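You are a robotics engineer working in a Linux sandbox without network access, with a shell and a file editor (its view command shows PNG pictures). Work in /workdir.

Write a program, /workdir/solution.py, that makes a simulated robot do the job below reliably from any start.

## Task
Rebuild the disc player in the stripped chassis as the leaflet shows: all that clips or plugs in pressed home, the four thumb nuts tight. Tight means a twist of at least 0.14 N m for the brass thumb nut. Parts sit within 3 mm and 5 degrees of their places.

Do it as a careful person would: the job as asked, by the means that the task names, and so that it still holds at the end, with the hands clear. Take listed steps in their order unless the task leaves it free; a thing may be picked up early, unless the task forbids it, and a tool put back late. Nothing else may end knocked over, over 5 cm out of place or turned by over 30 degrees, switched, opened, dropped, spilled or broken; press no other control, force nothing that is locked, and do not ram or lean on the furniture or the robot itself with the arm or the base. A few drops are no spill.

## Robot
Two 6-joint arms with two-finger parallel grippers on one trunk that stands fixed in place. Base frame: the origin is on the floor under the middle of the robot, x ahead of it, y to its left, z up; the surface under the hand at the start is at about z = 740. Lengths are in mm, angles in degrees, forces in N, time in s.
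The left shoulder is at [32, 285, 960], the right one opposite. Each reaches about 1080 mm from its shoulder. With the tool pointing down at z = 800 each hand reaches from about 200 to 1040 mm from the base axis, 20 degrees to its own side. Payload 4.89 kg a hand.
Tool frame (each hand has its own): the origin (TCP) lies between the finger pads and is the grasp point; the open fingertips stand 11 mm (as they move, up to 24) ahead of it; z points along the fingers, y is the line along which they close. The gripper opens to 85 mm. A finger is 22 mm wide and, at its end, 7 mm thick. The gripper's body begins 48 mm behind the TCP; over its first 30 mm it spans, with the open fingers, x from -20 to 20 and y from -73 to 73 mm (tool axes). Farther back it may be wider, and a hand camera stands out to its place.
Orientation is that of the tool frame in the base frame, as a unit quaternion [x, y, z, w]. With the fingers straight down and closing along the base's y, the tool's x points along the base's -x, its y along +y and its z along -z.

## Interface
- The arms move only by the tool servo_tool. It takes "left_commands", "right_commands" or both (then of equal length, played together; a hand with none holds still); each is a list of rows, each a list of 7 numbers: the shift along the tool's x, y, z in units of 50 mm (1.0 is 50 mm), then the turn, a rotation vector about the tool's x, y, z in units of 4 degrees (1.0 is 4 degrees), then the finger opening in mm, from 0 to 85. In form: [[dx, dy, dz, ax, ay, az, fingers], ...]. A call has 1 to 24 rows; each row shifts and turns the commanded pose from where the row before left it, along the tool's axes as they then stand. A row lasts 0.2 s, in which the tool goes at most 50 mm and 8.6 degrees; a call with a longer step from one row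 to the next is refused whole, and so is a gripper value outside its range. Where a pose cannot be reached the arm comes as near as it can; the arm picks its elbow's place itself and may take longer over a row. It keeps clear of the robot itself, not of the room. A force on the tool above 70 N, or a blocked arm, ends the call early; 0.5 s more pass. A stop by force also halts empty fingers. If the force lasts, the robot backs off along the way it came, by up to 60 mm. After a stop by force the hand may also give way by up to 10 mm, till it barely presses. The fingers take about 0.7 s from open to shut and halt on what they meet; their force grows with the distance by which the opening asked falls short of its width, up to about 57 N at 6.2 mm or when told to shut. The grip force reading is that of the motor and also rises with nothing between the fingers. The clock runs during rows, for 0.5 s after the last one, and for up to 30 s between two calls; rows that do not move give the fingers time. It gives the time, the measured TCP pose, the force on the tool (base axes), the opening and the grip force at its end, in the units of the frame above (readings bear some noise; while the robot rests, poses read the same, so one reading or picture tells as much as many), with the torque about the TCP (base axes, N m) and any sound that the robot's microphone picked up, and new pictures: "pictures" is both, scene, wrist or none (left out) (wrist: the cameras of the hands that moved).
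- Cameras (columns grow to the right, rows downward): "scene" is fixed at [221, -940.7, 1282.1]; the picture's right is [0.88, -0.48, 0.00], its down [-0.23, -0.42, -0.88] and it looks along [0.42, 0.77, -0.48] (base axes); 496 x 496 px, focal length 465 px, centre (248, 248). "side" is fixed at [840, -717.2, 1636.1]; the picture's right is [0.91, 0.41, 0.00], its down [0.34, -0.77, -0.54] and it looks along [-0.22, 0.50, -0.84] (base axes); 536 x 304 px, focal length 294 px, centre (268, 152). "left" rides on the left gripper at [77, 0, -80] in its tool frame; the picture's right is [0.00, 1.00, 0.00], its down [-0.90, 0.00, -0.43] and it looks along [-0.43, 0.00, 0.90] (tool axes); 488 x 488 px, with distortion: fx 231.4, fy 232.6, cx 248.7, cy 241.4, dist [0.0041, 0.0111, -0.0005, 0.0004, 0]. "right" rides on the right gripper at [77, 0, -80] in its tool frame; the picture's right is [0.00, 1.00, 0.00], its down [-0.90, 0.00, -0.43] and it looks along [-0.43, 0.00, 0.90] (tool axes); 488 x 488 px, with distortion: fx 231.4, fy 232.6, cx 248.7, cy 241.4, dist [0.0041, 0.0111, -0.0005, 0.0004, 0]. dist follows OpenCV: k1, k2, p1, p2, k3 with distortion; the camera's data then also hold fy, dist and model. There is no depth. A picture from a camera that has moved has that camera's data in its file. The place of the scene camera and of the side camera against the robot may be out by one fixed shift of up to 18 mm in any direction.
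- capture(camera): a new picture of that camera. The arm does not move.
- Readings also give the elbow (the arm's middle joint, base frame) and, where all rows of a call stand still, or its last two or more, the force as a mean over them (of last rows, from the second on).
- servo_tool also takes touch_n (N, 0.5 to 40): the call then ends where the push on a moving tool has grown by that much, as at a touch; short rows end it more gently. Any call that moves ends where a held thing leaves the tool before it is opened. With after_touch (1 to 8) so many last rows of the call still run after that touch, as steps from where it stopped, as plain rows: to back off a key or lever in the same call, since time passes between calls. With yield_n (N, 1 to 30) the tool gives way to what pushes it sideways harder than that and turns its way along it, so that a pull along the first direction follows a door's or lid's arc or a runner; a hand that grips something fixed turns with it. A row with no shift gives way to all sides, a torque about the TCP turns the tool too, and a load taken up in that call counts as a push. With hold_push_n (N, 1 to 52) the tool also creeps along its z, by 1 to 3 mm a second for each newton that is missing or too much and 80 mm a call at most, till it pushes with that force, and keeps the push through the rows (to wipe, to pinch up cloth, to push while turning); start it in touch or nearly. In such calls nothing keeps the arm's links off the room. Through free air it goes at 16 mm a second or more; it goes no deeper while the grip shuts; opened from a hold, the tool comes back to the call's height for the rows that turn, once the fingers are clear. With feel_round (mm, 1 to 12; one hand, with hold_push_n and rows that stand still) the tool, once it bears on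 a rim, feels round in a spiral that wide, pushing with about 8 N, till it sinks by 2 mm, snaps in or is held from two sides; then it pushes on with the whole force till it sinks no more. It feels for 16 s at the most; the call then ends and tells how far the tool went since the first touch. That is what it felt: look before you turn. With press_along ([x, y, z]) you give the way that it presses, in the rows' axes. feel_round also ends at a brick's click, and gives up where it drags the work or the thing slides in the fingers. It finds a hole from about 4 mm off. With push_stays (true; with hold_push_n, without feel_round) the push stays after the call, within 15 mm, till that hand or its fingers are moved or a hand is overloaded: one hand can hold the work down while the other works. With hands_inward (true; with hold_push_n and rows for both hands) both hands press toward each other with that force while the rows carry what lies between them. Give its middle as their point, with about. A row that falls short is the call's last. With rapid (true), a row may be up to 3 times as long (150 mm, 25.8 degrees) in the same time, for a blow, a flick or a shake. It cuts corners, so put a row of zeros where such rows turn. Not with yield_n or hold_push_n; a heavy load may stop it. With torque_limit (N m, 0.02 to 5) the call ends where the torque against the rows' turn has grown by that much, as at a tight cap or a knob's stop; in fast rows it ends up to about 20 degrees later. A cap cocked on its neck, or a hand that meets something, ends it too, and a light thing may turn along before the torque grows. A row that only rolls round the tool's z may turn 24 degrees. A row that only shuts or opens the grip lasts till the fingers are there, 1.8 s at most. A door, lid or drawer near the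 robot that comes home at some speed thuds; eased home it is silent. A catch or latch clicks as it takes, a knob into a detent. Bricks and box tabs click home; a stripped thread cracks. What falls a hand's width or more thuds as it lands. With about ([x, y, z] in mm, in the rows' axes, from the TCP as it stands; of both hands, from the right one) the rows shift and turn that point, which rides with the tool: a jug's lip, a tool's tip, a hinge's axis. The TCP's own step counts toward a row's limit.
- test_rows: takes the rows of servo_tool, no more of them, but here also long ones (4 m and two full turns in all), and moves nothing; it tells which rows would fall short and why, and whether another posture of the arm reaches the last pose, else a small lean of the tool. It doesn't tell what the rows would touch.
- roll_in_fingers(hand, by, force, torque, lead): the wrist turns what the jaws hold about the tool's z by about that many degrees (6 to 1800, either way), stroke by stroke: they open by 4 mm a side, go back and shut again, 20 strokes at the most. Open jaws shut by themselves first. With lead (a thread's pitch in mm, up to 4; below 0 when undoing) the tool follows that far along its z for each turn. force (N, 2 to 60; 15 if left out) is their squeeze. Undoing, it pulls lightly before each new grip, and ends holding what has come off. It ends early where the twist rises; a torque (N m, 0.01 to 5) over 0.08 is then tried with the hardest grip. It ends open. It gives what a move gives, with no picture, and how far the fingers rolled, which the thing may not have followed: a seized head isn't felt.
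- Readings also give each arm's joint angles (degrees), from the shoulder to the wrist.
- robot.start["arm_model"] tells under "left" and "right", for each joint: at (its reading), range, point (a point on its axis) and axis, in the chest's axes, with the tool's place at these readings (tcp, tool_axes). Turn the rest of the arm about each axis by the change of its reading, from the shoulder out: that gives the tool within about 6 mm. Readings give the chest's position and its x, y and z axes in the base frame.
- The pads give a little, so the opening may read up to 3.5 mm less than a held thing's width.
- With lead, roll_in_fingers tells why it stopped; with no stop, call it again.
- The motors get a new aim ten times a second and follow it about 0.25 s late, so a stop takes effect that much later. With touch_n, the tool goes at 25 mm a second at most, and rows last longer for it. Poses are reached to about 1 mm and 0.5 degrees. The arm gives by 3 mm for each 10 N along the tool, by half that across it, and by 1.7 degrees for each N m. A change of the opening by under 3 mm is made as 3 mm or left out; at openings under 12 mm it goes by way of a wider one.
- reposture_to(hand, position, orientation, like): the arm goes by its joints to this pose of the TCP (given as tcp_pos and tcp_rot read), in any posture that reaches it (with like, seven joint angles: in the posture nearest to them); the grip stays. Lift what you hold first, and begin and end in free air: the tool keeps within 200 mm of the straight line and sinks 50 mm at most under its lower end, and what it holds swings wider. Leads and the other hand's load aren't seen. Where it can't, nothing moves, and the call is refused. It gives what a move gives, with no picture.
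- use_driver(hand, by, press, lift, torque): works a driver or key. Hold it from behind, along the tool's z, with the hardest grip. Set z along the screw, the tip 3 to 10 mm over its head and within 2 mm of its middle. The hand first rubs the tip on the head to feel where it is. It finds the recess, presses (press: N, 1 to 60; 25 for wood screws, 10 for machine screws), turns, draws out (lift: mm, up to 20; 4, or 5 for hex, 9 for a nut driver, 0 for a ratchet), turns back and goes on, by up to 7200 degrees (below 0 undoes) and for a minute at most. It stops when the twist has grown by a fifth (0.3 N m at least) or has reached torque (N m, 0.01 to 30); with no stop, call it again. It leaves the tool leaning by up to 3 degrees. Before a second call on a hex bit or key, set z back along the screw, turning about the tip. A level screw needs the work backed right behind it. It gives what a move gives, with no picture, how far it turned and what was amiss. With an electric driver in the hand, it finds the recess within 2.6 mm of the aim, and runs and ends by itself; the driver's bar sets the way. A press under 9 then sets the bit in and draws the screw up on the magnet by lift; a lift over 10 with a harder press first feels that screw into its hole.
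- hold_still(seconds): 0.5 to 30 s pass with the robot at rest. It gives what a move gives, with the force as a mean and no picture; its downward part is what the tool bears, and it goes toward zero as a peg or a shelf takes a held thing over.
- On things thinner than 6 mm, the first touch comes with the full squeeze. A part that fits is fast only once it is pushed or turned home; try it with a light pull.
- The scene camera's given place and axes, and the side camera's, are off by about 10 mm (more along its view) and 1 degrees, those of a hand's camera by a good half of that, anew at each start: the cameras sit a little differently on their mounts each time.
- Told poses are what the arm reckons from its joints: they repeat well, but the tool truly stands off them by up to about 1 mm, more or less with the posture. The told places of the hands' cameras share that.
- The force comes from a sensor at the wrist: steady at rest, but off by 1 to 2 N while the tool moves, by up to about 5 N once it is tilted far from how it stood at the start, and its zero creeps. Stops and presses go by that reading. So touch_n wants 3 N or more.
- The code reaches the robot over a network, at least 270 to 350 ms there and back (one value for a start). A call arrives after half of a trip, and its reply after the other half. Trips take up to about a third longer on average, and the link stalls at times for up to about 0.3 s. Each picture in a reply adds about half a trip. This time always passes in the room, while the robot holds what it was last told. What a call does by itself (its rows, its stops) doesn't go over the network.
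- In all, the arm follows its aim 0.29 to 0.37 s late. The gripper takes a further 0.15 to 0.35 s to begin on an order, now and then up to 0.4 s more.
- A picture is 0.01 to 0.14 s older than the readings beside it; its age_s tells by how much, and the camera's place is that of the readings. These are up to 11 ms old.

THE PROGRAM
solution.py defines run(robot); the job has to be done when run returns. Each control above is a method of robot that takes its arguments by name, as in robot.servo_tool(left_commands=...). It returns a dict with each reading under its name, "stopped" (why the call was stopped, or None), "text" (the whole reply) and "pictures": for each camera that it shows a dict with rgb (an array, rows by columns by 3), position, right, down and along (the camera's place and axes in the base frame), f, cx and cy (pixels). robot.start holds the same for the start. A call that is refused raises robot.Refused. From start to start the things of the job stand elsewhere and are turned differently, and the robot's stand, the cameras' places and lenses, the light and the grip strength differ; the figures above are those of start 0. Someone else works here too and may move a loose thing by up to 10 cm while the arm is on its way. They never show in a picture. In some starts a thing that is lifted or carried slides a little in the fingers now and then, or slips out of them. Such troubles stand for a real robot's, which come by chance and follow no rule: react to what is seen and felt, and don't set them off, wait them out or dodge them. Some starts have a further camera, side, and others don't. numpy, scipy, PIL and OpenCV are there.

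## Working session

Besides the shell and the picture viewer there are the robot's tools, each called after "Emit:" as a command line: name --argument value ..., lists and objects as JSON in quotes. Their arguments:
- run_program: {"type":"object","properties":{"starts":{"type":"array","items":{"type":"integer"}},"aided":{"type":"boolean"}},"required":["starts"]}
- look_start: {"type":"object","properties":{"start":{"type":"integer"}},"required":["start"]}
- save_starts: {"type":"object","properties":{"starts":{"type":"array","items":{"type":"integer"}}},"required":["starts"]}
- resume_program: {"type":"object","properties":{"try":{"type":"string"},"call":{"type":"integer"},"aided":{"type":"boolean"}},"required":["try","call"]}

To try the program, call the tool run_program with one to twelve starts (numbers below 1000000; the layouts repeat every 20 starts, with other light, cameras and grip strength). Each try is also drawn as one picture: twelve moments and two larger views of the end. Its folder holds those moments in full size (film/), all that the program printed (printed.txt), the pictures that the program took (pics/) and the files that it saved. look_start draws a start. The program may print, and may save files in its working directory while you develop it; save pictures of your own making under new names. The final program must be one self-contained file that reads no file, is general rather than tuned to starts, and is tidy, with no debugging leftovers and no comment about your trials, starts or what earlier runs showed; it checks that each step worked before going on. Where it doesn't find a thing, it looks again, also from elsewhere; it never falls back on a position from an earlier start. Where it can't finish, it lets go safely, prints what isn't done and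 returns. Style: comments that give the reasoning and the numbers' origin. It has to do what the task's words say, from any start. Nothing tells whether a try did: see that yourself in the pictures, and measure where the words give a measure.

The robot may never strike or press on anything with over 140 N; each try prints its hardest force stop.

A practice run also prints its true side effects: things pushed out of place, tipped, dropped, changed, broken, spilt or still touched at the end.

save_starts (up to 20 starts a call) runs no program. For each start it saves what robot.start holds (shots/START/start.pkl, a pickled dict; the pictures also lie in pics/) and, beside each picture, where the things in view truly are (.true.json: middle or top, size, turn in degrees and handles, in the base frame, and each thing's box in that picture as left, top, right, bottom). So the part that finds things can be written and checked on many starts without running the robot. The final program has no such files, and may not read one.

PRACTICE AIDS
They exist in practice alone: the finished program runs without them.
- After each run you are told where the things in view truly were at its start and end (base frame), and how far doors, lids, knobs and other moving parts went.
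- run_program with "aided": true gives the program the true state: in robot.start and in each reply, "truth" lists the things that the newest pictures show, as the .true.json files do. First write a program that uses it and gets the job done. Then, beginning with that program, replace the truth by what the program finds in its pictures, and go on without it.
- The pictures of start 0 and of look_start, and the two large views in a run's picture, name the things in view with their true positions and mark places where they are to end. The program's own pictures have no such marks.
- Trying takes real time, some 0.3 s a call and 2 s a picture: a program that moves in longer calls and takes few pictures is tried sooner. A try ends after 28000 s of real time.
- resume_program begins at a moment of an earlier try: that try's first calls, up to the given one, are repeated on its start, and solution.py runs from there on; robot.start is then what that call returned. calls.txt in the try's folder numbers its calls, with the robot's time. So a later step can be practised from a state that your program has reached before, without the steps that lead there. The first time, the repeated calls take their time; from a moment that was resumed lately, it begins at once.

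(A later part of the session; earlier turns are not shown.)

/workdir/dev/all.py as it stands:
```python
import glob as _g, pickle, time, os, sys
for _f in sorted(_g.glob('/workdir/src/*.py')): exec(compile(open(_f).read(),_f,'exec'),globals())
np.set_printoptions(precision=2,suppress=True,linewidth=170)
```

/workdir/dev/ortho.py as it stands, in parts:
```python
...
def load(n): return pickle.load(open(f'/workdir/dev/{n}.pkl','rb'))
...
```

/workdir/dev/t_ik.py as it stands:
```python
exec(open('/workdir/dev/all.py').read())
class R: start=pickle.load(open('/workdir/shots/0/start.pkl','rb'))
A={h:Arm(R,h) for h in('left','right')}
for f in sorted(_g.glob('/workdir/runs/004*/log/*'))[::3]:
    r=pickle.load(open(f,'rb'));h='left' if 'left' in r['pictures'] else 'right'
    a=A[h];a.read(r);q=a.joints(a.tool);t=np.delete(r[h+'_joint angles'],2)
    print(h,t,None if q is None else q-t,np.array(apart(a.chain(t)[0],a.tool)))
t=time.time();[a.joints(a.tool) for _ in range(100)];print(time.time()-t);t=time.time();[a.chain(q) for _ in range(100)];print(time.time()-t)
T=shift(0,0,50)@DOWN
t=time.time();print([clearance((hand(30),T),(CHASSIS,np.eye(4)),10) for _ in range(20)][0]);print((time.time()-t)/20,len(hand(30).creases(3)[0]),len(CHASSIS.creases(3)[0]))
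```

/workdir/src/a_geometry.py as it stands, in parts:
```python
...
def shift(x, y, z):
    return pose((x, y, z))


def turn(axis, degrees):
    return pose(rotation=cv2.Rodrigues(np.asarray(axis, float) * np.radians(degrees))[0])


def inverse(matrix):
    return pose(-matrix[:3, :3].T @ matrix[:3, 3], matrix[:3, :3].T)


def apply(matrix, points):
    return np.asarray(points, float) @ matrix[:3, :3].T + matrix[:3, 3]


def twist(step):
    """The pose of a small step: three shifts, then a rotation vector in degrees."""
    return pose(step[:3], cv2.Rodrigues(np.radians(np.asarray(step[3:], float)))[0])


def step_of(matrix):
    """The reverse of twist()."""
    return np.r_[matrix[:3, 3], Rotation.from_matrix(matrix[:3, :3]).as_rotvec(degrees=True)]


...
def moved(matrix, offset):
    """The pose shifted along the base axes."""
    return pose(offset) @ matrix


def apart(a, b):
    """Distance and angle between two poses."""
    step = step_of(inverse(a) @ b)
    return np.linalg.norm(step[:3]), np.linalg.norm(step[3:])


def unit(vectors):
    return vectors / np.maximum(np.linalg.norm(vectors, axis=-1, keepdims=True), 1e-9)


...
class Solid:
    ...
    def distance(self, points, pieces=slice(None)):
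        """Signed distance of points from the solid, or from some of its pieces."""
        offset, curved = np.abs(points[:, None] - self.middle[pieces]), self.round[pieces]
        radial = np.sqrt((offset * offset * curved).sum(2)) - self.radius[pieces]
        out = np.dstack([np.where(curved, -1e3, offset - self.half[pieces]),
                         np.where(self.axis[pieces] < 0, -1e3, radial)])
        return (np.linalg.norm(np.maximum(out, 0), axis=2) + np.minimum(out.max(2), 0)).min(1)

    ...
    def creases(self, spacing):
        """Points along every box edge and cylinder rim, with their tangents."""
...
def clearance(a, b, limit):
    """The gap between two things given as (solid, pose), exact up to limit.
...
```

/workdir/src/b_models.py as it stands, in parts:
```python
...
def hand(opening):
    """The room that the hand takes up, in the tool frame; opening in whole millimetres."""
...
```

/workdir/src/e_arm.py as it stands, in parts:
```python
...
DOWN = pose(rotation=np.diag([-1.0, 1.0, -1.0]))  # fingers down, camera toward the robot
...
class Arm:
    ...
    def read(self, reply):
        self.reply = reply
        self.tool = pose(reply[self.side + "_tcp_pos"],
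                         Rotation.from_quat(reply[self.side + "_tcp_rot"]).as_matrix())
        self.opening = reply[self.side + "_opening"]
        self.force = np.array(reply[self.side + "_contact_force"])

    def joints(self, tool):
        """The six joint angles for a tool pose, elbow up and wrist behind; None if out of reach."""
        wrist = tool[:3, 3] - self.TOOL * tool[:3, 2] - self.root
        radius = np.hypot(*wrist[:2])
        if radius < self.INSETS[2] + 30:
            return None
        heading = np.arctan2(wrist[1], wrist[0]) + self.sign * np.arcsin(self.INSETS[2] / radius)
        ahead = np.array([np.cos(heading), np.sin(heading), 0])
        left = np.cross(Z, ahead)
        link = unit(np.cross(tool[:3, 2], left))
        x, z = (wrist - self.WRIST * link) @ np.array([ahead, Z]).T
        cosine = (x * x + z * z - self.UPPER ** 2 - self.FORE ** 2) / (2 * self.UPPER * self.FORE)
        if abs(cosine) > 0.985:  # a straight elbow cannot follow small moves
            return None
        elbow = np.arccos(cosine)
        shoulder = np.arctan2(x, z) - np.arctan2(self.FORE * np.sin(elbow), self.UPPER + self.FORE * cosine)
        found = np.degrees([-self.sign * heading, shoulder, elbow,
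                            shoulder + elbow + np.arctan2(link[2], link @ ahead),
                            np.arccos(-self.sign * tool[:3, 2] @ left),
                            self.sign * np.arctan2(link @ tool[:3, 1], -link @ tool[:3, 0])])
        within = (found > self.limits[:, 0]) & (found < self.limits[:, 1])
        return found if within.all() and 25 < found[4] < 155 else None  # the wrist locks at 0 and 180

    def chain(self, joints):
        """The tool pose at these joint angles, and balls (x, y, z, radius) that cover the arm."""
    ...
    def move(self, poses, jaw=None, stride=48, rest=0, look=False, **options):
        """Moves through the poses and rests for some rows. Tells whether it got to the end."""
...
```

```bash
cd /workdir && sed -i 's/self.sign \* np.arctan2(link @ tool\[:3, 1\], -link @ tool\[:3, 0\])/-self.sign * np.arctan2(link @ tool[:3, 1], -link @ tool[:3, 0])/' src/e_arm.py && python dev/t_ik.py | head -3 && python - <<'E'
import json,glob,numpy as np,collections
R=collections.defaultdict(list)
for s in range(20):
    seen={}
    for f in glob.glob(f'/workdir/shots/{s}/pics/*.true.json'):
        d=json.load(open(f))
        for t in (d if isinstance(d,list) else d.get('things',d)): seen[t['name'],tuple(t['centre'])]=t
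    C=[t['centre'] for t in seen.values() if 'chassis' in t['name']][0]
    print(s,C[:2],len(seen),end='; ')
    for t in seen.values(): R[t['name']].append((t['centre'][0]-C[0],t['centre'][1]-C[1],t['tilt']))
print()
for k,v in R.items():
    v=np.array(v);print(k,len(v),v.min(0),v.max(0),sorted(collections.Counter(v[:,2].astype(int).tolist()).items()))
E
cat > src/f_workplace.py <<'E'
# ---------------------------------------------------------------------------------------------
# The workplace as the program knows it, and ways through it
# ---------------------------------------------------------------------------------------------

CRUISE = 90  # height of the lowest point on long ways: the finished player is 65 mm high


class Workplace:
    def __init__(self, frame):
        self.frame, self.parts = frame, []

    def fixtures(self):
        return ([(solid, self.frame) for solid in (GROUND, CHASSIS, HOLDERS, FURNITURE)]
                + [(LEAFLET, self.frame @ LEAFLET_PLACE)])

    def things(self, but=()):
        return self.fixtures() + [(part.kind.solid, part.place) for part in self.parts
                                  if part.place is not None and part not in but]

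    def gap(self, arm, tool, opening, things, load=None, limit=10):
        """The room left round the hand and its load (solid, pose in the tool), up to limit;
        -inf where the arm cannot go."""
        joints = arm.joints(tool)
        if joints is None:
            return -np.inf
        balls = arm.chain(joints)[1]
        for solid, place in self.fixtures():
            if (solid.distance(apply(inverse(place), balls[:, :3])) < balls[:, 3] + 8).any():
                return -np.inf
        moving = [(hand(round(opening)), tool)] + ([(load[0], tool @ load[1])] if load else [])
        for one, other in itertools.product(moving, things):
            limit = clearance(one, other, limit)
            if limit < -2:
                break
        return limit

    def aloft(self, arm, tool, load, height):
        """The pose lifted till all of hand and load is this far over the mat."""
        moving = [(hand(40), tool)] + ([(load[0], tool @ load[1])] if load else [])
        lowest = min(apply(place, solid.creases(3)[0])[:, 2].min() for solid, place in moving)
        lifted = moved(tool, Z * max(0, self.frame[2, 3] + height - lowest))
        inward = unit((arm.root - tool[:3, 3]) * (1, 1, 0))
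        for back in (0, 30, 60):  # far out, the arm has to draw in to get up
            if arm.joints(moved(lifted, inward * back)) is not None:
                return moved(lifted, inward * back)
        return lifted

    def route(self, arm, start, goal, opening, things, load=None):
        """Poses that lead from start to goal in free air, or None.

        The middle part runs evenly in the joints, which keeps it inside their ranges."""
        near = apart(start, goal)[0] < 130
        for height, room in [(0, 12)] * int(near) + [(CRUISE, 2), (CRUISE + 70, 2)]:
            up, over = (self.aloft(arm, end, load, height) for end in (start, goal))
            ends = arm.joints(up), arm.joints(over)
            if ends[0] is None or ends[1] is None:
                continue
            count = int(max(apart(up, over)[0] / 42, np.abs(ends[1] - ends[0]).max() / 7.5)) + 1
            middle = [arm.chain(joints)[0] for joints in np.linspace(*ends, count + 1)[1:-1]]
            halves = [a @ twist(step_of(inverse(a) @ b) * share) for a, b in ((start, up), (over, goal))
                      for share in (0.3, 0.6, 1.0) if apart(a, b)[0] > 1]
            if all(self.gap(arm, each, opening, things, load, room) >= room for each in halves + middle):
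                # The arm lags its aim by about 0.3 s; a second row at a corner keeps it square.
                return ([up, up] * int(apart(start, up)[0] > 1) + middle
                        + [over, over] * int(apart(over, goal)[0] > 1) + [goal])
        return None
E
cat > dev/x_survey.py <<'E'
exec(open('/workdir/dev/all.py').read())
def aimed(arm,place,camera,yaw,tilt):
    tool=place.frame@turn(Z,yaw)@turn(Y,tilt)@DOWN
    return moved(tool,apply(place.frame,camera)-(tool@arm.eye.on_tool)[:3,3])
def run(robot):
    t0=time.time()
    A={h:Arm(robot,h) for h in('left','right')}
    C=[t for t in robot.start['truth'] if 'chassis' in t['name']][0]['centre']
    W=Workplace(shift(C[0],C[1],748));log=[];truth={}
    def keep(a,tag):
        r=a.reply;log.append((tag,a.side,r['pictures'][a.side],a.opening,a.tool))
        for t in r['truth']: truth[t['name'],tuple(t['centre'])]=t
    def go(a,goal,jaw=None,look=True):
        p=W.route(a,a.aim,goal,85,W.things())
        if p is None: print('no route',a.side,goal[:3,3]);return False
        ok=a.move(p,jaw,rest=1,look=look)
        print(a.side,len(p),ok,step_of(inverse(goal)@a.tool),a.force,a.opening,a.reply['t'],'' if ok else a.reply['text'][:300]);return ok
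    for a in A.values(): keep(a,'start')
    go(A['right'],shift(400,-330,1000)@DOWN,look=False)
    for h in('left','right'):
        a=A[h];s=a.sign
        go(a,shift(590,s*60,1040)@DOWN);keep(a,'over')
        for cam,yaw,tilt,jaw in[((-90,s*20,200),0,0,60),((-20,s*160,200),-s*75,0,25),((0,-s*30,200),s*75,0,85),((-140,s*120,190),0,-12,85)]:
            if go(a,aimed(a,W,cam,yaw,tilt),jaw): keep(a,'cal')
        for x,y in[(-240,270),(-100,270),(40,270),(180,270),(180,400),(40,400),(-100,400),(-240,400)]:
            for dx,dy in[(0,0),(0,-30),(-30,0),(-30,-30),(0,-60),(-60,0),(-60,-60),(30,0),(30,-30),(0,-90)]:
                g=aimed(a,W,(x+dx,s*(y+dy),220),0,12)
                if W.gap(a,g,85,W.things())>5 and go(a,g): keep(a,'survey');break
        go(a,shift(400,s*330,1000)@DOWN,look=False)
    pickle.dump(dict(log=log,truth=list(truth.values()),start={k:v for k,v in robot.start.items() if k!='pictures'},C=C),open('survey.pkl','wb'));print(time.time()-t0)
E
echo "exec(open('/workdir/dev/x_survey.py').read())" > solution.py
```

```text
left [-13.1  26.2 107.1 132.9  90.   76.8] [-0.02 -0.04  0.05  0.05 -0.08 -0.08] [0.26 0.11]
left [ -8.9  24.7 125.  174.4  86.2  -8. ] [-0.06 -0.02 -0.01 -0.06 -0.05 -0.  ] [0.42 0.07]
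left [  -5.9   20.8  115.7  136.4   89.8 -165.8] [ 0.02  0.01 -0.    0.    0.08  0.07] [0.17 0.09]
0 [577.0, -75.0] 16; 1 [577.0, -75.0] 16; 2 [577.0, -25.0] 16; 3 [627.0, -25.0] 16; 4 [627.0, -75.0] 16; 5 [677.0, -25.0] 16; 6 [627.0, -25.0] 16; 7 [577.0, -75.0] 16; 8 [627.0, 25.0] 16; 9 [727.0, 25.0] 16; 10 [727.0, -75.0] 16; 11 [677.0, 75.0] 16; 12 [577.0, 25.0] 16; 13 [727.0, 25.0] 16; 14 [627.0, 75.0] 16; 15 [577.0, 25.0] 16; 16 [677.0, 75.0] 16; 17 [577.0, 25.0] 16; 18 [627.0, -25.0] 16; 19 [677.0, 75.0] 16; 
stripped player chassis 20 [0. 0. 0.] [0. 0. 0.] [(0, 20)]
mains switch block 20 [ 45. 368.   0.] [221. 453.  24.] [(0, 14), (15, 2), (19, 2), (21, 1), (24, 1)]
blue rubber damper 78 [-279.  177.    0.] [215. 471.  90.] [(0, 67), (34, 1), (37, 1), (41, 1), (90, 8)]
black disc drive 20 [-76. 275.   0.] [-30. 288.   0.] [(0, 20)]
blue display board 20 [  74. -444.    1.] [ 217. -221.   99.] [(1, 3), (83, 1), (84, 1), (89, 1), (90, 12), (97, 1), (99, 1)]
black front panel 20 [157.  40.   0.] [157.  40.   0.] [(0, 20)]
brown mains board 20 [107. 290.   0.] [192. 398.   0.] [(0, 20)]
green decoder board 20 [ -89. -262.    0.] [ -27. -245.    0.] [(0, 20)]
white ceramic fuse 20 [ 16. 215.   0.] [231. 433. 158.] [(0, 11), (1, 3), (22, 1), (68, 1), (112, 1), (135, 2), (158, 1)]
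finned cooler 20 [ -86. -390.    0.] [ 120. -229.    0.] [(0, 20)]
tuner module 20 [-107. -379.    0.] [ 121. -254.   95.] [(0, 3), (90, 15), (95, 2)]
brass thumb nut 42 [-165. -452.    0.] [  95. -221.   90.] [(0, 37), (23, 1), (24, 1), (44, 1), (90, 2)]
```

Emit:
run_program --starts '[20,21]' --aided true

```text
start 20: the program ran to its end; ended at 78 s after 29 calls; force stops 0; side effects: none; picture: runs/006_start20/film.png
truly, at the start (base frame, mm): stripped player chassis middle [577.0, -75.0, 777.0], turned -90.0 degrees; mains switch block middle [701.0, 339.0, 762.0], turned 77.0 degrees; blue rubber damper middle [298.0, 323.0, 746.0], turned 168.0 degrees; blue rubber damper middle [307.0, 283.0, 746.0], turned -122.0 degrees; blue rubber damper middle [760.0, 185.0, 754.0], turned -33.0 degrees; blue rubber damper middle [602.0, 374.0, 747.0], turned -180.0 degrees; black disc drive middle [516.0, 212.0, 764.0], turned -16.0 degrees; blue display board middle [794.0, -505.0, 751.0], turned -58.0 degrees; black front panel middle [734.0, -35.0, 771.0], turned -90.0 degrees; brown mains board middle [684.0, 215.0, 762.0], turned 0.0 degrees; green decoder board middle [550.0, -337.0, 762.0], turned -90.0 degrees; white ceramic fuse middle [808.0, 297.0, 743.0], turned -143.0 degrees; finned cooler middle [669.0, -324.0, 758.0], turned 25.0 degrees; tuner module middle [655.0, -438.0, 754.0], turned 167.0 degrees; brass thumb nut middle [515.0, -410.0, 754.0], turned -179.0 degrees; brass thumb nut middle [609.0, -477.0, 754.0], turned 46.0 degrees
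truly, at the end (base frame, mm): stripped player chassis middle [577.0, -75.0, 777.0], turned -90.0 degrees; mains switch block middle [701.0, 339.0, 762.0], turned 77.0 degrees; blue rubber damper middle [298.0, 323.0, 746.0], turned 168.0 degrees; blue rubber damper middle [307.0, 283.0, 746.0], turned -122.0 degrees; blue rubber damper middle [760.0, 185.0, 754.0], turned -33.0 degrees; blue rubber damper middle [602.0, 374.0, 747.0], turned -180.0 degrees; black disc drive middle [516.0, 212.0, 764.0], turned -16.0 degrees; blue display board middle [794.0, -505.0, 751.0], turned -58.0 degrees; black front panel middle [734.0, -35.0, 771.0], turned -90.0 degrees; brown mains board middle [684.0, 215.0, 762.0], turned 0.0 degrees; green decoder board middle [550.0, -337.0, 762.0], turned -90.0 degrees; finned cooler middle [669.0, -324.0, 758.0], turned 25.0 degrees; tuner module middle [655.0, -438.0, 754.0], turned 167.0 degrees; brass thumb nut middle [515.0, -410.0, 754.0], turned -179.0 degrees; brass thumb nut middle [609.0, -477.0, 754.0], turned 46.0 degrees; brass thumb nut middle [685.0, -404.0, 754.0], turned 79.0 degrees
right 6 True [ 0.2   0.3   0.3   0.   -0.11 -0.11] [ 0.7 -1.3 -0.4] 85.2 2.3 
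left 3 True [ 0.6 -0.5  0.1  0.   0.   0. ] [ 0.   0.1 -0.3] 85.2 4.1 
left 5 True [ 0.6  -0.25  0.1   0.    0.    0.  ] [ 0.4  0.2 -0.3] 60.5 6.5 
left 11 True [ 0.02 -0.76  0.3   0.02 -0.16 -0.11] [-0.1 -0.3 -0.4] 25.2 10.0 
left 21 True [ 0.68  0.45  0.5  -0.11 -0.23 -0.05] [ 0.3 -0.2 -0.1] 85.2 15.6 
left 11 True [ 0.05 -0.45 -0.17  0.09 -0.05 -0.24] [ 0.2 -0.8  0.1] 85.2 19.2 
left 5 True [ 0.39 -0.15  0.39 -0.02 -0.18  0.23] [ 0.4  0.  -0.7] 85.2 21.6 
left 4 True [ 0.34 -0.25  0.59 -0.02 -0.07  0.23] [-0.1  0.5 -0.5] 85.2 23.7 
left 4 True [ 0.02 -1.25  0.21 -0.14 -0.07  0.22] [-0.3  0.5 -0.7] 85.2 25.9 
left 5 True [ 0.62 -1.25  0.75 -0.14 -0.07  0.22] [ 0.  -0.2 -1. ] 85.2 28.3 
left 4 True [-0.24 -0.65  0.46 -0.02 -0.18  0.23] [ 0.3 -0.1 -0.9] 85.2 30.4 
left 5 True [ 0.09 -0.55  0.33 -0.02 -0.18  0.23] [ 0.   0.1 -0.6] 85.2 32.8 
left 4 True [ 0.04 -0.15  0.11 -0.02 -0.18  0.23] [ 0.5  0.2 -0.7] 85.2 35.0 
left 4 True [-0.14  0.15 -0.02 -0.02 -0.18  0.23] [ 1.   0.1 -0.4] 85.2 37.1 
left 4 True [-0.1   0.4   0.2  -0.23  0.    0.23] [ 0.1 -0.1 -0.6] 85.2 39.3 
right 8 True [-0.5   0.2   0.    0.    0.   -0.11] [ 0.  -1.2 -0.4] 85.2 42.4 
right 5 True [-0.4  -0.14 -0.5   0.    0.   -0.11] [ 0.3 -0.5  0.3] 60.5 44.8 
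right 11 True [ 0.71 -0.26 -0.1  -0.02 -0.16 -0.05] [-0.2  0.5  0.1] 25.2 48.3 
right 21 True [-0.22  0.21 -0.1  -0.07 -0.09 -0.21] [ 0.4 -0.2  0.4] 85.2 53.9 
right 11 True [-0.3  -0.44 -0.04 -0.01  0.07 -0.11] [ 0.4  0.1 -0.3] 85.2 57.5 
right 5 True [ 0.15 -0.54 -0.44 -0.23 -0.07 -0.02] [ 0.1 -0.2  0.2] 85.2 59.9 
right 4 True [-0.25  0.06 -0.01 -0.11  0.06 -0.01] [ 0.1 -0.5 -0.5] 85.2 62.1 
right 4 True [ 0.24  0.06 -0.41 -0.11  0.06 -0.01] [-0.5 -0.5 -0.1] 85.2 64.3 
right 5 True [ 0.13 -0.14 -0.34 -0.11  0.06 -0.01] [-0.5 -0.4  0. ] 85.2 66.6 
right 4 True [-0.45 -0.74 -0.05 -0.11  0.06 -0.01] [0.7 0.2 0.3] 85.2 68.8 
right 5 True [-0.27 -0.04 -0.42 -0.13 -0.07  0.1 ] [ 0.  -0.8 -0.1] 85.2 71.2 
right 4 True [-0.58 -0.14 -0.39 -0.11 -0.07 -0.01] [-0.2 -0.1  1. ] 85.2 73.3 
right 4 True [-0.52  0.06 -0.68 -0.11 -0.07 -0.01] [-0.5 -0.9  0.4] 85.2 75.4 
right 5 True [-0.4   0.1  -0.8  -0.23  0.11  0.23] [-0.1 -0.4 -0.4] 85.2 77.8 
47.83177089691162

start 21: the program ran to its end; ended at 76 s after 29 calls; force stops 0; side effects: none; picture: runs/006_start21/film.png
truly, at the start (base frame, mm): stripped player chassis middle [577.0, -75.0, 777.0], turned -90.0 degrees; mains switch block middle [632.0, 361.0, 762.0], turned -71.0 degrees; blue rubber damper middle [452.0, 259.0, 746.0], turned -50.0 degrees; blue rubber damper middle [398.0, 132.0, 746.0], turned -67.0 degrees; blue rubber damper middle [666.0, 304.0, 754.0], turned 152.0 degrees; blue rubber damper middle [767.0, 148.0, 754.0], turned 8.0 degrees; black disc drive middle [547.0, 210.0, 764.0], turned -90.0 degrees; blue display board middle [779.0, -505.0, 753.0], turned 41.0 degrees; black front panel middle [734.0, -35.0, 771.0], turned -90.0 degrees; brown mains board middle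 [684.0, 215.0, 762.0], turned 0.0 degrees; green decoder board middle [488.0, -325.0, 762.0], turned -98.0 degrees; white ceramic fuse middle [800.0, 209.0, 743.0], turned -44.0 degrees; finned cooler middle [618.0, -325.0, 758.0], turned -149.0 degrees; tuner module middle [612.0, -389.0, 754.0], turned -110.0 degrees; brass thumb nut middle [667.0, -418.0, 754.0], turned 92.0 degrees; brass thumb nut middle [642.0, -467.0, 754.0], turned -116.0 degrees
truly, at the end (base frame, mm): stripped player chassis middle [577.0, -75.0, 777.0], turned -90.0 degrees; mains switch block middle [632.0, 361.0, 762.0], turned -71.0 degrees; blue rubber damper middle [452.0, 259.0, 746.0], turned -50.0 degrees; blue rubber damper middle [398.0, 132.0, 746.0], turned -67.0 degrees; blue rubber damper middle [666.0, 304.0, 754.0], turned 152.0 degrees; blue rubber damper middle [767.0, 148.0, 754.0], turned 8.0 degrees; black disc drive middle [547.0, 210.0, 764.0], turned -90.0 degrees; blue display board middle [779.0, -505.0, 753.0], turned 41.0 degrees; black front panel middle [734.0, -35.0, 771.0], turned -90.0 degrees; brown mains board middle [684.0, 215.0, 762.0], turned 0.0 degrees; green decoder board middle [488.0, -325.0, 762.0], turned -98.0 degrees; white ceramic fuse middle [800.0, 209.0, 743.0], turned -44.0 degrees; finned cooler middle [618.0, -325.0, 758.0], turned -149.0 degrees; tuner module middle [612.0, -389.0, 754.0], turned -110.0 degrees; brass thumb nut middle [667.0, -418.0, 754.0], turned 92.0 degrees; brass thumb nut middle [642.0, -467.0, 754.0], turned -116.0 degrees
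right 5 True [ 0.1  -0.2  -0.1   0.   -0.11  0.  ] [ 0.7 -0.1 -1. ] 85.2 2.0 
left 2 True [-0.1   0.1   0.1   0.   -0.11  0.  ] [ 0.2  0.  -0.1] 85.2 3.5 
left 5 True [ 0.04 -0.4  -0.15  0.   -0.11  0.  ] [0.3 0.7 0.3] 60.5 5.8 
left 11 True [ 0.17 -0.3  -0.65  0.02 -0.16 -0.21] [ 0.3 -0.5 -0.3] 25.1 9.3 
left 21 True [ 0.89 -0.04 -0.05 -0.32  0.04  0.11] [-0.2 -0.1 -0.1] 85.2 14.8 
left 11 True [-0.31 -0.7  -0.11 -0.11 -0.06  0.01] [0.6 0.3 0.5] 85.2 18.3 
left 5 True [ 0.35 -0.1  -0.64  0.02 -0.07 -0.23] [ 0.5 -1.1 -0.2] 85.2 20.6 
left 4 True [ 0.16 -0.4  -0.68 -0.09  0.05 -0.24] [-0.6  0.1  0.6] 85.2 22.7 
left 4 True [-0.12 -1.1  -0.33 -0.1   0.06 -0.13] [-0.5  0.4  0. ] 85.2 24.9 
left 5 True [ 0.28 -0.3   0.17 -0.09 -0.07 -0.24] [-0.1  0.4 -0.1] 85.2 27.1 
left 4 True [-0.11 -0.5   0.08  0.02 -0.07 -0.23] [-0.5  0.9  0. ] 85.2 29.3 
left 5 True [ 0.07 -0.5  -0.29 -0.09 -0.07 -0.24] [0.2 0.2 0.9] 85.2 31.6 
left 4 True [-0.18  0.   -0.03 -0.09 -0.07 -0.24] [0.4 0.3 0.3] 85.2 33.7 
left 4 True [-0.37 -0.3  -0.59 -0.09 -0.07 -0.24] [ 0.   0.  -0.1] 85.2 35.8 
left 4 True [-0.3  -0.1  -0.2   0.    0.11 -0.11] [0.8 0.5 0.1] 85.2 37.9 
right 8 True [ 0.6 -0.3 -0.1  0.   0.   0. ] [-0.1 -1.  -0.9] 85.2 40.8 
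right 5 True [-0.2 -0.6  0.   0.   0.   0. ] [ 0.2 -0.4  0.6] 60.5 43.1 
right 11 True [ 0.12 -0.25 -0.3   0.    0.   -0.14] [ 0.8 -0.4 -0.6] 25.1 46.7 
right 21 True [-0.48 -0.01 -0.5  -0.16 -0.02  0.05] [-0.1 -0.6  0.3] 85.2 52.2 
right 11 True [-0.2  -0.6  -0.38  0.22  0.07 -0.14] [ 0.5 -1.  -1.4] 85.2 55.7 
right 5 True [ 0.01 -0.6  -0.39  0.02 -0.18 -0.23] [0.7 0.2 0.3] 85.2 58.0 
right 4 True [-0.06 -0.2   0.42  0.02 -0.18 -0.23] [ 0.1 -0.2  0.4] 85.2 60.1 
right 4 True [-0.09 -0.3   0.1   0.02 -0.07 -0.23] [-0.7 -0.8  0.2] 85.2 62.2 
right 5 True [-0.05 -0.4  -0.09  0.02 -0.18 -0.23] [0.  0.  0.3] 85.2 64.5 
right 4 True [-0.8  -0.2   0.05  0.02 -0.18 -0.23] [-0.2  0.6  0.9] 85.2 66.6 
right 5 True [-0.01 -0.4  -0.29  0.02 -0.29 -0.23] [ 0.  -0.1  0.6] 85.2 68.9 
right 4 True [-0.78 -0.3  -0.04  0.02 -0.29 -0.23] [-0.3 -0.4  0.6] 85.2 71.0 
right 4 True [-0.88  0.   -0.06  0.02 -0.29 -0.23] [-0.6 -0.3  0.9] 85.2 73.1 
right 5 True [-0.2  -0.4  -0.1   0.    0.   -0.11] [0.4 0.1 0.6] 85.2 75.4 
46.90342712402344
```

```bash
cd /workdir && ls -la runs/006_start2*/ | head -30 && sed -i "s/    print(a.side,len(p),ok,step_of.*/    (None if ok else print(a.side,a.reply['text'][:300]));return ok/" dev/x_survey.py && grep -n "return ok" dev/x_survey.py
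```

```text
runs/006_start20/:
total 20844
drwxr-xr-x 4 agent agent     4096 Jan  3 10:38 .
drwxr-xr-x 8 agent agent     4096 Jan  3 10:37 ..
-rw-r--r-- 1 agent agent      597 Jan  1  1970 calls.txt
drwxr-xr-x 2 agent agent     4096 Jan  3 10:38 film
-rw-r--r-- 1 agent agent  1279462 Jan  1  1970 film.png
drwxr-xr-x 2 agent agent     4096 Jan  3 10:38 pics
-rw-r--r-- 1 agent agent     2289 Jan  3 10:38 printed.txt
-rw-r--r-- 1 agent agent       46 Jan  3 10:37 solution.py
-rw-r--r-- 1 agent agent 20031113 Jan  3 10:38 survey.pkl

runs/006_start21/:
total 20816
drwxr-xr-x 4 agent agent     4096 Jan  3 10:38 .
drwxr-xr-x 8 agent agent     4096 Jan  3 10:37 ..
-rw-r--r-- 1 agent agent      596 Jan  1  1970 calls.txt
drwxr-xr-x 2 agent agent     4096 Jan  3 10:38 film
-rw-r--r-- 1 agent agent  1249515 Jan  1  1970 film.png
drwxr-xr-x 2 agent agent     4096 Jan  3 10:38 pics
-rw-r--r-- 1 agent agent     2261 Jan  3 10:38 printed.txt
-rw-r--r-- 1 agent agent       46 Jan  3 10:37 solution.py
-rw-r--r-- 1 agent agent 20030601 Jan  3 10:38 survey.pkl
17:        (None if ok else print(a.side,a.reply['text'][:300]));return ok
```

Emit:
run_program --starts '[22,23,24,25,26,27,28,29,30]' --aided true

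```text
start 22: the program ran to its end; ended at 78 s after 29 calls; force stops 0; side effects: none; picture: runs/007_start22/film.png
truly, at the start (base frame, mm): stripped player chassis middle [577.0, -25.0, 777.0], turned -90.0 degrees; mains switch block middle [662.0, 371.0, 762.0], turned 135.0 degrees; blue rubber damper middle [368.0, 222.0, 746.0], turned -154.0 degrees; blue rubber damper middle [420.0, 217.0, 746.0], turned -82.0 degrees; blue rubber damper middle [718.0, 353.0, 754.0], turned 6.0 degrees; blue rubber damper middle [743.0, 318.0, 754.0], turned -123.0 degrees; black disc drive middle [547.0, 260.0, 764.0], turned -90.0 degrees; blue display board middle [757.0, -456.0, 753.0], turned 54.0 degrees; black front panel middle [734.0, 15.0, 771.0], turned -90.0 degrees; brown mains board middle [684.0, 265.0, 762.0], turned 0.0 degrees; green decoder board middle [492.0, -270.0, 762.0], turned 85.0 degrees; white ceramic fuse middle [726.0, 407.0, 751.0], turned 62.0 degrees; finned cooler middle [672.0, -294.0, 758.0], turned 11.0 degrees; tuner module middle [673.0, -386.0, 754.0], turned 85.0 degrees; brass thumb nut middle [598.0, -360.0, 754.0], turned -17.0 degrees; brass thumb nut middle [415.0, -423.0, 746.0], turned -17.0 degrees
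truly, at the end (base frame, mm): stripped player chassis middle [577.0, -25.0, 777.0], turned -90.0 degrees; mains switch block middle [662.0, 371.0, 762.0], turned 135.0 degrees; blue rubber damper middle [368.0, 222.0, 746.0], turned -154.0 degrees; blue rubber damper middle [420.0, 217.0, 746.0], turned -82.0 degrees; blue rubber damper middle [718.0, 353.0, 754.0], turned 6.0 degrees; blue rubber damper middle [743.0, 318.0, 754.0], turned -123.0 degrees; black disc drive middle [547.0, 260.0, 764.0], turned -90.0 degrees; blue display board middle [757.0, -456.0, 753.0], turned 54.0 degrees; black front panel middle [734.0, 15.0, 771.0], turned -90.0 degrees; brown mains board middle [684.0, 265.0, 762.0], turned 0.0 degrees; green decoder board middle [492.0, -270.0, 762.0], turned 85.0 degrees; white ceramic fuse middle [726.0, 407.0, 751.0], turned 62.0 degrees; finned cooler middle [672.0, -294.0, 758.0], turned 11.0 degrees; tuner module middle [673.0, -386.0, 754.0], turned 85.0 degrees; brass thumb nut middle [598.0, -360.0, 754.0], turned -17.0 degrees; brass thumb nut middle [415.0, -423.0, 746.0], turned -17.0 degrees
54.80939197540283

start 23: the program ran to its end; ended at 78 s after 29 calls; force stops 0; side effects: none; picture: runs/007_start23/film.png
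truly, at the start (base frame, mm): stripped player chassis middle [627.0, -25.0, 777.0], turned -90.0 degrees; mains switch block middle [848.0, 428.0, 754.0], turned -69.0 degrees; blue rubber damper middle [606.0, 384.0, 754.0], turned -70.0 degrees; blue rubber damper middle [468.0, 241.0, 746.0], turned -103.0 degrees; blue rubber damper middle [676.0, 429.0, 747.0], turned 50.0 degrees; blue rubber damper middle [783.0, 373.0, 754.0], turned 33.0 degrees; black disc drive middle [597.0, 260.0, 764.0], turned -90.0 degrees; blue display board middle [804.0, -407.0, 753.0], turned -17.0 degrees; black front panel middle [784.0, 15.0, 771.0], turned -90.0 degrees; brown mains board middle [734.0, 265.0, 762.0], turned 0.0 degrees; green decoder board middle [600.0, -287.0, 762.0], turned -90.0 degrees; white ceramic fuse middle [802.0, 318.0, 751.0], turned -2.0 degrees; finned cooler middle [709.0, -287.0, 758.0], turned 93.0 degrees; tuner module middle [718.0, -365.0, 754.0], turned -45.0 degrees; brass thumb nut middle [588.0, -412.0, 754.0], turned 66.0 degrees; brass thumb nut middle [537.0, -462.0, 754.0], turned 78.0 degrees
truly, at the end (base frame, mm): stripped player chassis middle [627.0, -25.0, 777.0], turned -90.0 degrees; mains switch block middle [848.0, 428.0, 754.0], turned -69.0 degrees; blue rubber damper middle [606.0, 384.0, 754.0], turned -70.0 degrees; blue rubber damper middle [468.0, 241.0, 746.0], turned -103.0 degrees; blue rubber damper middle [676.0, 429.0, 747.0], turned 50.0 degrees; blue rubber damper middle [783.0, 373.0, 754.0], turned 33.0 degrees; black disc drive middle [597.0, 260.0, 764.0], turned -90.0 degrees; blue display board middle [804.0, -407.0, 753.0], turned -17.0 degrees; black front panel middle [784.0, 15.0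, 771.0], turned -90.0 degrees; brown mains board middle [734.0, 265.0, 762.0], turned 0.0 degrees; green decoder board middle [600.0, -287.0, 762.0], turned -90.0 degrees; finned cooler middle [709.0, -287.0, 758.0], turned 93.0 degrees; tuner module middle [718.0, -365.0, 754.0], turned -45.0 degrees; brass thumb nut middle [588.0, -412.0, 754.0], turned 66.0 degrees; brass thumb nut middle [537.0, -462.0, 754.0], turned 78.0 degrees; brass thumb nut middle [651.0, -379.0, 754.0], turned -100.0 degrees
57.17511248588562

start 24: the program ran to its end; ended at 80 s after 29 calls; force stops 0; side effects: none; picture: runs/007_start24/film.png
truly, at the start (base frame, mm): stripped player chassis middle [627.0, -75.0, 777.0], turned -90.0 degrees; mains switch block middle [817.0, 376.0, 758.0], turned -179.0 degrees; blue rubber damper middle [437.0, 115.0, 746.0], turned 61.0 degrees; blue rubber damper middle [522.0, 374.0, 747.0], turned 180.0 degrees; blue rubber damper middle [668.0, 354.0, 754.0], turned -12.0 degrees; blue rubber damper middle [730.0, 373.0, 749.0], turned 19.0 degrees; black disc drive middle [597.0, 210.0, 764.0], turned -90.0 degrees; blue display board middle [701.0, -489.0, 753.0], turned 131.0 degrees; black front panel middle [784.0, -35.0, 771.0], turned -90.0 degrees; brown mains board middle [734.0, 215.0, 762.0], turned 0.0 degrees; green decoder board middle [600.0, -337.0, 762.0], turned -90.0 degrees; white ceramic fuse middle [735.0, 325.0, 751.0], turned -82.0 degrees; finned cooler middle [714.0, -313.0, 758.0], turned -90.0 degrees; tuner module middle [748.0, -405.0, 754.0], turned 95.0 degrees; brass thumb nut middle [550.0, -425.0, 754.0], turned -90.0 degrees; brass thumb nut middle [466.0, -499.0, 746.0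], turned -83.0 degrees
truly, at the end (base frame, mm): stripped player chassis middle [627.0, -75.0, 777.0], turned -90.0 degrees; mains switch block middle [817.0, 376.0, 758.0], turned -179.0 degrees; blue rubber damper middle [437.0, 115.0, 746.0], turned 61.0 degrees; blue rubber damper middle [522.0, 374.0, 747.0], turned 180.0 degrees; blue rubber damper middle [668.0, 354.0, 754.0], turned -12.0 degrees; blue rubber damper middle [730.0, 373.0, 749.0], turned 19.0 degrees; black disc drive middle [597.0, 210.0, 764.0], turned -90.0 degrees; blue display board middle [701.0, -489.0, 753.0], turned 131.0 degrees; black front panel middle [784.0, -35.0, 771.0], turned -90.0 degrees; brown mains board middle [734.0, 215.0, 762.0], turned 0.0 degrees; green decoder board middle [600.0, -337.0, 762.0], turned -90.0 degrees; finned cooler middle [714.0, -313.0, 758.0], turned -90.0 degrees; tuner module middle [748.0, -405.0, 754.0], turned 95.0 degrees; brass thumb nut middle [550.0, -425.0, 754.0], turned -90.0 degrees; brass thumb nut middle [466.0, -499.0, 746.0], turned -83.0 degrees; brass thumb nut middle [639.0, -416.0, 754.0], turned 60.0 degrees
58.54987120628357

start 25: the program ran to its end; ended at 76 s after 29 calls; force stops 0; side effects: none; picture: runs/007_start25/film.png
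truly, at the start (base frame, mm): stripped player chassis middle [677.0, -25.0, 777.0], turned -90.0 degrees; mains switch block middle [811.0, 396.0, 762.0], turned 12.0 degrees; blue rubber damper middle [510.0, 154.0, 746.0], turned 10.0 degrees; blue rubber damper middle [443.0, 153.0, 746.0], turned 120.0 degrees; blue rubber damper middle [724.0, 414.0, 754.0], turned -33.0 degrees; blue rubber damper middle [876.0, 207.0, 754.0], turned 105.0 degrees; black disc drive middle [647.0, 260.0, 764.0], turned -90.0 degrees; blue display board middle [875.0, -455.0, 753.0], turned -143.0 degrees; black front panel middle [834.0, 15.0, 771.0], turned -90.0 degrees; brown mains board middle [784.0, 265.0, 762.0], turned 0.0 degrees; green decoder board middle [650.0, -287.0, 762.0], turned -90.0 degrees; white ceramic fuse middle [848.0, 310.0, 751.0], turned -4.0 degrees; finned cooler middle [764.0, -263.0, 758.0], turned -90.0 degrees; tuner module middle [570.0, -383.0, 754.0], turned 162.0 degrees; brass thumb nut middle [772.0, -387.0, 754.0], turned -68.0 degrees; brass thumb nut middle [706.0, -459.0, 754.0], turned 120.0 degrees
truly, at the end (base frame, mm): stripped player chassis middle [677.0, -25.0, 777.0], turned -90.0 degrees; mains switch block middle [811.0, 396.0, 762.0], turned 12.0 degrees; blue rubber damper middle [510.0, 154.0, 746.0], turned 10.0 degrees; blue rubber damper middle [443.0, 153.0, 746.0], turned 120.0 degrees; blue rubber damper middle [724.0, 414.0, 754.0], turned -33.0 degrees; black disc drive middle [647.0, 260.0, 764.0], turned -90.0 degrees; blue display board middle [875.0, -455.0, 753.0], turned -143.0 degrees; black front panel middle [834.0, 15.0, 771.0], turned -90.0 degrees; brown mains board middle [784.0, 265.0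, 762.0], turned 0.0 degrees; green decoder board middle [650.0, -287.0, 762.0], turned -90.0 degrees; finned cooler middle [764.0, -263.0, 758.0], turned -90.0 degrees; tuner module middle [570.0, -383.0, 754.0], turned 162.0 degrees; brass thumb nut middle [772.0, -387.0, 754.0], turned -68.0 degrees; brass thumb nut middle [706.0, -459.0, 754.0], turned 120.0 degrees; brass thumb nut middle [716.0, -369.0, 754.0], turned -38.0 degrees; brass thumb nut middle [699.0, -417.0, 754.0], turned -25.0 degrees
54.12823271751404

start 26: the program ran to its end; ended at 78 s after 29 calls; force stops 0; side effects: none; picture: runs/007_start26/film.png
truly, at the start (base frame, mm): stripped player chassis middle [627.0, -25.0, 777.0], turned -90.0 degrees; mains switch block middle [819.0, 373.0, 762.0], turned -135.0 degrees; blue rubber damper middle [516.0, 427.0, 747.0], turned 0.0 degrees; blue rubber damper middle [384.0, 412.0, 746.0], turned -35.0 degrees; blue rubber damper middle [717.0, 381.0, 754.0], turned 79.0 degrees; blue rubber damper middle [842.0, 300.0, 747.0], turned 90.0 degrees; black disc drive middle [578.0, 250.0, 764.0], turned 170.0 degrees; blue display board middle [776.0, -397.0, 766.0], turned -90.0 degrees; black front panel middle [784.0, 15.0, 771.0], turned -90.0 degrees; brown mains board middle [734.0, 265.0, 762.0], turned 0.0 degrees; green decoder board middle [600.0, -287.0, 762.0], turned -90.0 degrees; white ceramic fuse middle [842.0, 227.0, 743.0], turned -114.0 degrees; finned cooler middle [679.0, -375.0, 758.0], turned 173.0 degrees; tuner module middle [706.0, -315.0, 755.0], turned 63.0 degrees; brass thumb nut middle [552.0, -402.0, 754.0], turned 82.0 degrees; brass thumb nut middle [473.0, -440.0, 746.0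], turned -145.0 degrees
truly, at the end (base frame, mm): stripped player chassis middle [627.0, -25.0, 777.0], turned -90.0 degrees; mains switch block middle [819.0, 373.0, 762.0], turned -135.0 degrees; blue rubber damper middle [516.0, 427.0, 747.0], turned 0.0 degrees; blue rubber damper middle [384.0, 412.0, 746.0], turned -35.0 degrees; blue rubber damper middle [717.0, 381.0, 754.0], turned 79.0 degrees; black disc drive middle [578.0, 250.0, 764.0], turned 170.0 degrees; blue display board middle [776.0, -397.0, 766.0], turned -90.0 degrees; black front panel middle [784.0, 15.0, 771.0], turned -90.0 degrees; brown mains board middle [734.0, 265.0, 762.0], turned 0.0 degrees; green decoder board middle [600.0, -287.0, 762.0], turned -90.0 degrees; finned cooler middle [679.0, -375.0, 758.0], turned 173.0 degrees; tuner module middle [706.0, -315.0, 755.0], turned 63.0 degrees; brass thumb nut middle [552.0, -402.0, 754.0], turned 82.0 degrees; brass thumb nut middle [473.0, -440.0, 746.0], turned -145.0 degrees; brass thumb nut middle [618.0, -377.0, 754.0], turned -36.0 degrees; brass thumb nut middle [680.0, -453.0, 754.0], turned -106.0 degrees
56.714985847473145

start 27: the program ran to its end; ended at 77 s after 29 calls; force stops 0; side effects: none; picture: runs/007_start27/film.png
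truly, at the start (base frame, mm): stripped player chassis middle [577.0, -75.0, 777.0], turned -90.0 degrees; mains switch block middle [793.0, 343.0, 759.0], turned 72.0 degrees; blue rubber damper middle [410.0, 127.0, 746.0], turned 109.0 degrees; blue rubber damper middle [426.0, 351.0, 746.0], turned -144.0 degrees; blue rubber damper middle [706.0, 305.0, 754.0], turned -2.0 degrees; blue rubber damper middle [732.0, 360.0, 754.0], turned -58.0 degrees; black disc drive middle [547.0, 210.0, 764.0], turned -90.0 degrees; blue display board middle [777.0, -487.0, 753.0], turned -102.0 degrees; black front panel middle [734.0, -35.0, 771.0], turned -90.0 degrees; brown mains board middle [684.0, 215.0, 762.0], turned 0.0 degrees; green decoder board middle [550.0, -337.0, 762.0], turned -90.0 degrees; white ceramic fuse middle [794.0, 177.0, 743.0], turned -118.0 degrees; finned cooler middle [664.0, -313.0, 758.0], turned -90.0 degrees; tuner module middle [646.0, -423.0, 754.0], turned 179.0 degrees; brass thumb nut middle [494.0, -459.0, 754.0], turned 161.0 degrees; brass thumb nut middle [453.0, -512.0, 748.0], turned 115.0 degrees
truly, at the end (base frame, mm): stripped player chassis middle [577.0, -75.0, 777.0], turned -90.0 degrees; mains switch block middle [793.0, 343.0, 759.0], turned 72.0 degrees; blue rubber damper middle [410.0, 127.0, 746.0], turned 109.0 degrees; blue rubber damper middle [426.0, 351.0, 746.0], turned -144.0 degrees; blue rubber damper middle [732.0, 360.0, 754.0], turned -58.0 degrees; black disc drive middle [547.0, 210.0, 764.0], turned -90.0 degrees; blue display board middle [777.0, -487.0, 753.0], turned -102.0 degrees; black front panel middle [734.0, -35.0, 771.0], turned -90.0 degrees; brown mains board middle [684.0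, 215.0, 762.0], turned 0.0 degrees; green decoder board middle [550.0, -337.0, 762.0], turned -90.0 degrees; finned cooler middle [664.0, -313.0, 758.0], turned -90.0 degrees; tuner module middle [646.0, -423.0, 754.0], turned 179.0 degrees; brass thumb nut middle [494.0, -459.0, 754.0], turned 161.0 degrees; brass thumb nut middle [453.0, -512.0, 748.0], turned 115.0 degrees; brass thumb nut middle [589.0, -420.0, 754.0], turned -70.0 degrees; brass thumb nut middle [619.0, -496.0, 754.0], turned -88.0 degrees
52.23392391204834

start 28: the program ran to its end; ended at 79 s after 29 calls; force stops 0; side effects: none; picture: runs/007_start28/film.png
truly, at the start (base frame, mm): stripped player chassis middle [627.0, 25.0, 777.0], turned -90.0 degrees; mains switch block middle [672.0, 474.0, 760.0], turned -103.0 degrees; blue rubber damper middle [455.0, 313.0, 746.0], turned -128.0 degrees; blue rubber damper middle [560.0, 464.0, 754.0], turned 103.0 degrees; blue rubber damper middle [809.0, 442.0, 754.0], turned -58.0 degrees; blue rubber damper middle [797.0, 363.0, 754.0], turned -121.0 degrees; black disc drive middle [597.0, 310.0, 764.0], turned -90.0 degrees; blue display board middle [745.0, -383.0, 753.0], turned 82.0 degrees; black front panel middle [784.0, 65.0, 771.0], turned -90.0 degrees; brown mains board middle [734.0, 315.0, 762.0], turned 0.0 degrees; green decoder board middle [600.0, -237.0, 762.0], turned -90.0 degrees; white ceramic fuse middle [844.0, 388.0, 743.0], turned -100.0 degrees; finned cooler middle [714.0, -213.0, 758.0], turned -90.0 degrees; tuner module middle [728.0, -309.0, 754.0], turned 151.0 degrees; brass thumb nut middle [561.0, -326.0, 754.0], turned 167.0 degrees; brass thumb nut middle [658.0,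 -425.0, 749.0], turned 179.0 degrees
truly, at the end (base frame, mm): stripped player chassis middle [627.0, 25.0, 777.0], turned -90.0 degrees; mains switch block middle [672.0, 474.0, 760.0], turned -103.0 degrees; blue rubber damper middle [455.0, 313.0, 746.0], turned -128.0 degrees; blue rubber damper middle [560.0, 464.0, 754.0], turned 103.0 degrees; black disc drive middle [597.0, 310.0, 764.0], turned -90.0 degrees; blue display board middle [745.0, -383.0, 753.0], turned 82.0 degrees; black front panel middle [784.0, 65.0, 771.0], turned -90.0 degrees; brown mains board middle [734.0, 315.0, 762.0], turned 0.0 degrees; green decoder board middle [600.0, -237.0, 762.0], turned -90.0 degrees; finned cooler middle [714.0, -213.0, 758.0], turned -90.0 degrees; tuner module middle [728.0, -309.0, 754.0], turned 151.0 degrees; brass thumb nut middle [561.0, -326.0, 754.0], turned 167.0 degrees; brass thumb nut middle [658.0, -425.0, 749.0], turned 179.0 degrees; brass thumb nut middle [630.0, -332.0, 754.0], turned 86.0 degrees; brass thumb nut middle [689.0, -377.0, 754.0], turned -5.0 degrees; grey clamp bridge middle [817.0, -233.0, 755.0], turned -173.0 degrees
54.27000880241394

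start 29: the program ran to its end; ended at 75 s after 27 calls; force stops 0; side effects: none; picture: runs/007_start29/film.png
truly, at the start (base frame, mm): stripped player chassis middle [727.0, 25.0, 777.0], turned -90.0 degrees; mains switch block middle [819.0, 434.0, 762.0], turned 180.0 degrees; blue rubber damper middle [680.0, 475.0, 746.0], turned -93.0 degrees; blue rubber damper middle [624.0, 422.0, 754.0], turned 37.0 degrees; blue rubber damper middle [924.0, 273.0, 754.0], turned -148.0 degrees; blue rubber damper middle [911.0, 476.0, 747.0], turned 1.0 degrees; black disc drive middle [697.0, 310.0, 764.0], turned -90.0 degrees; blue display board middle [936.0, -358.0, 752.0], turned 135.0 degrees; black front panel middle [884.0, 65.0, 771.0], turned -90.0 degrees; brown mains board middle [834.0, 315.0, 762.0], turned 0.0 degrees; green decoder board middle [700.0, -237.0, 762.0], turned -90.0 degrees; white ceramic fuse middle [921.0, 327.0, 751.0], turned -81.0 degrees; finned cooler middle [814.0, -213.0, 758.0], turned -90.0 degrees; tuner module middle [816.0, -287.0, 766.0], turned -90.0 degrees; brass thumb nut middle [730.0, -357.0, 754.0], turned 60.0 degrees; brass thumb nut middle [791.0, -378.0, 754.0], turned -153.0 degrees
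truly, at the end (base frame, mm): stripped player chassis middle [727.0, 25.0, 777.0], turned -90.0 degrees; mains switch block middle [819.0, 434.0, 762.0], turned 180.0 degrees; blue rubber damper middle [680.0, 475.0, 746.0], turned -93.0 degrees; blue rubber damper middle [624.0, 422.0, 754.0], turned 37.0 degrees; blue rubber damper middle [911.0, 476.0, 747.0], turned 1.0 degrees; black disc drive middle [697.0, 310.0, 764.0], turned -90.0 degrees; blue display board middle [936.0, -358.0, 752.0], turned 135.0 degrees; black front panel middle [884.0, 65.0, 771.0], turned -90.0 degrees; brown mains board middle [834.0, 315.0, 762.0], turned 0.0 degrees; green decoder board middle [700.0, -237.0, 762.0], turned -90.0 degrees; finned cooler middle [814.0, -213.0, 758.0], turned -90.0 degrees; tuner module middle [816.0, -287.0, 766.0], turned -90.0 degrees; brass thumb nut middle [730.0, -357.0, 754.0], turned 60.0 degrees; brass thumb nut middle [791.0, -378.0, 754.0], turned -153.0 degrees; brass thumb nut middle [790.0, -330.0, 754.0], turned 66.0 degrees; brass thumb nut middle [655.0, -396.0, 754.0], turned -156.0 degrees
51.87955570220947

start 30: the program ran to its end; ended at 79 s after 28 calls; force stops 0; side effects: none; picture: runs/007_start30/film.png
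truly, at the start (base frame, mm): stripped player chassis middle [727.0, -75.0, 777.0], turned -90.0 degrees; mains switch block middle [840.0, 347.0, 762.0], turned 78.0 degrees; blue rubber damper middle [604.0, 134.0, 746.0], turned -65.0 degrees; blue rubber damper middle [502.0, 119.0, 746.0], turned -77.0 degrees; blue rubber damper middle [913.0, 161.0, 754.0], turned -34.0 degrees; black disc drive middle [697.0, 210.0, 764.0], turned -90.0 degrees; blue display board middle [874.0, -296.0, 753.0], turned -84.0 degrees; black front panel middle [884.0, -35.0, 771.0], turned -90.0 degrees; brown mains board middle [834.0, 215.0, 762.0], turned 0.0 degrees; green decoder board middle [700.0, -337.0, 762.0], turned -90.0 degrees; white ceramic fuse middle [897.0, 290.0, 751.0], turned -2.0 degrees; finned cooler middle [814.0, -313.0, 758.0], turned -90.0 degrees; tuner module middle [759.0, -405.0, 754.0], turned 165.0 degrees; brass thumb nut middle [786.0, -442.0, 754.0], turned 105.0 degrees; brass thumb nut middle [604.0, -506.0, 748.0], turned -124.0 degrees; brass thumb nut middle [820.0, -438.0, 754.0], turned -174.0 degrees
truly, at the end (base frame, mm): stripped player chassis middle [727.0, -75.0, 777.0], turned -90.0 degrees; mains switch block middle [840.0, 347.0, 762.0], turned 78.0 degrees; blue rubber damper middle [604.0, 134.0, 746.0], turned -65.0 degrees; blue rubber damper middle [502.0, 119.0, 746.0], turned -77.0 degrees; black disc drive middle [697.0, 210.0, 764.0], turned -90.0 degrees; blue display board middle [874.0, -296.0, 753.0], turned -84.0 degrees; black front panel middle [884.0, -35.0, 771.0], turned -90.0 degrees; brown mains board middle [834.0, 215.0, 762.0], turned 0.0 degrees; green decoder board middle [700.0, -337.0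, 762.0], turned -90.0 degrees; finned cooler middle [814.0, -313.0, 758.0], turned -90.0 degrees; tuner module middle [759.0, -405.0, 754.0], turned 165.0 degrees; brass thumb nut middle [786.0, -442.0, 754.0], turned 105.0 degrees; brass thumb nut middle [604.0, -506.0, 748.0], turned -124.0 degrees; brass thumb nut middle [820.0, -438.0, 754.0], turned -174.0 degrees; brass thumb nut middle [725.0, -497.0, 754.0], turned -72.0 degrees; grey clamp bridge middle [942.0, -411.0, 752.0], turned 83.0 degrees
52.37828207015991
```

```bash
df -h /workdir | tail -1; du -sh /workdir/runs
```

```text
/dev/vda        252G  2.1G   80G   3% /
503M	/workdir/runs
```

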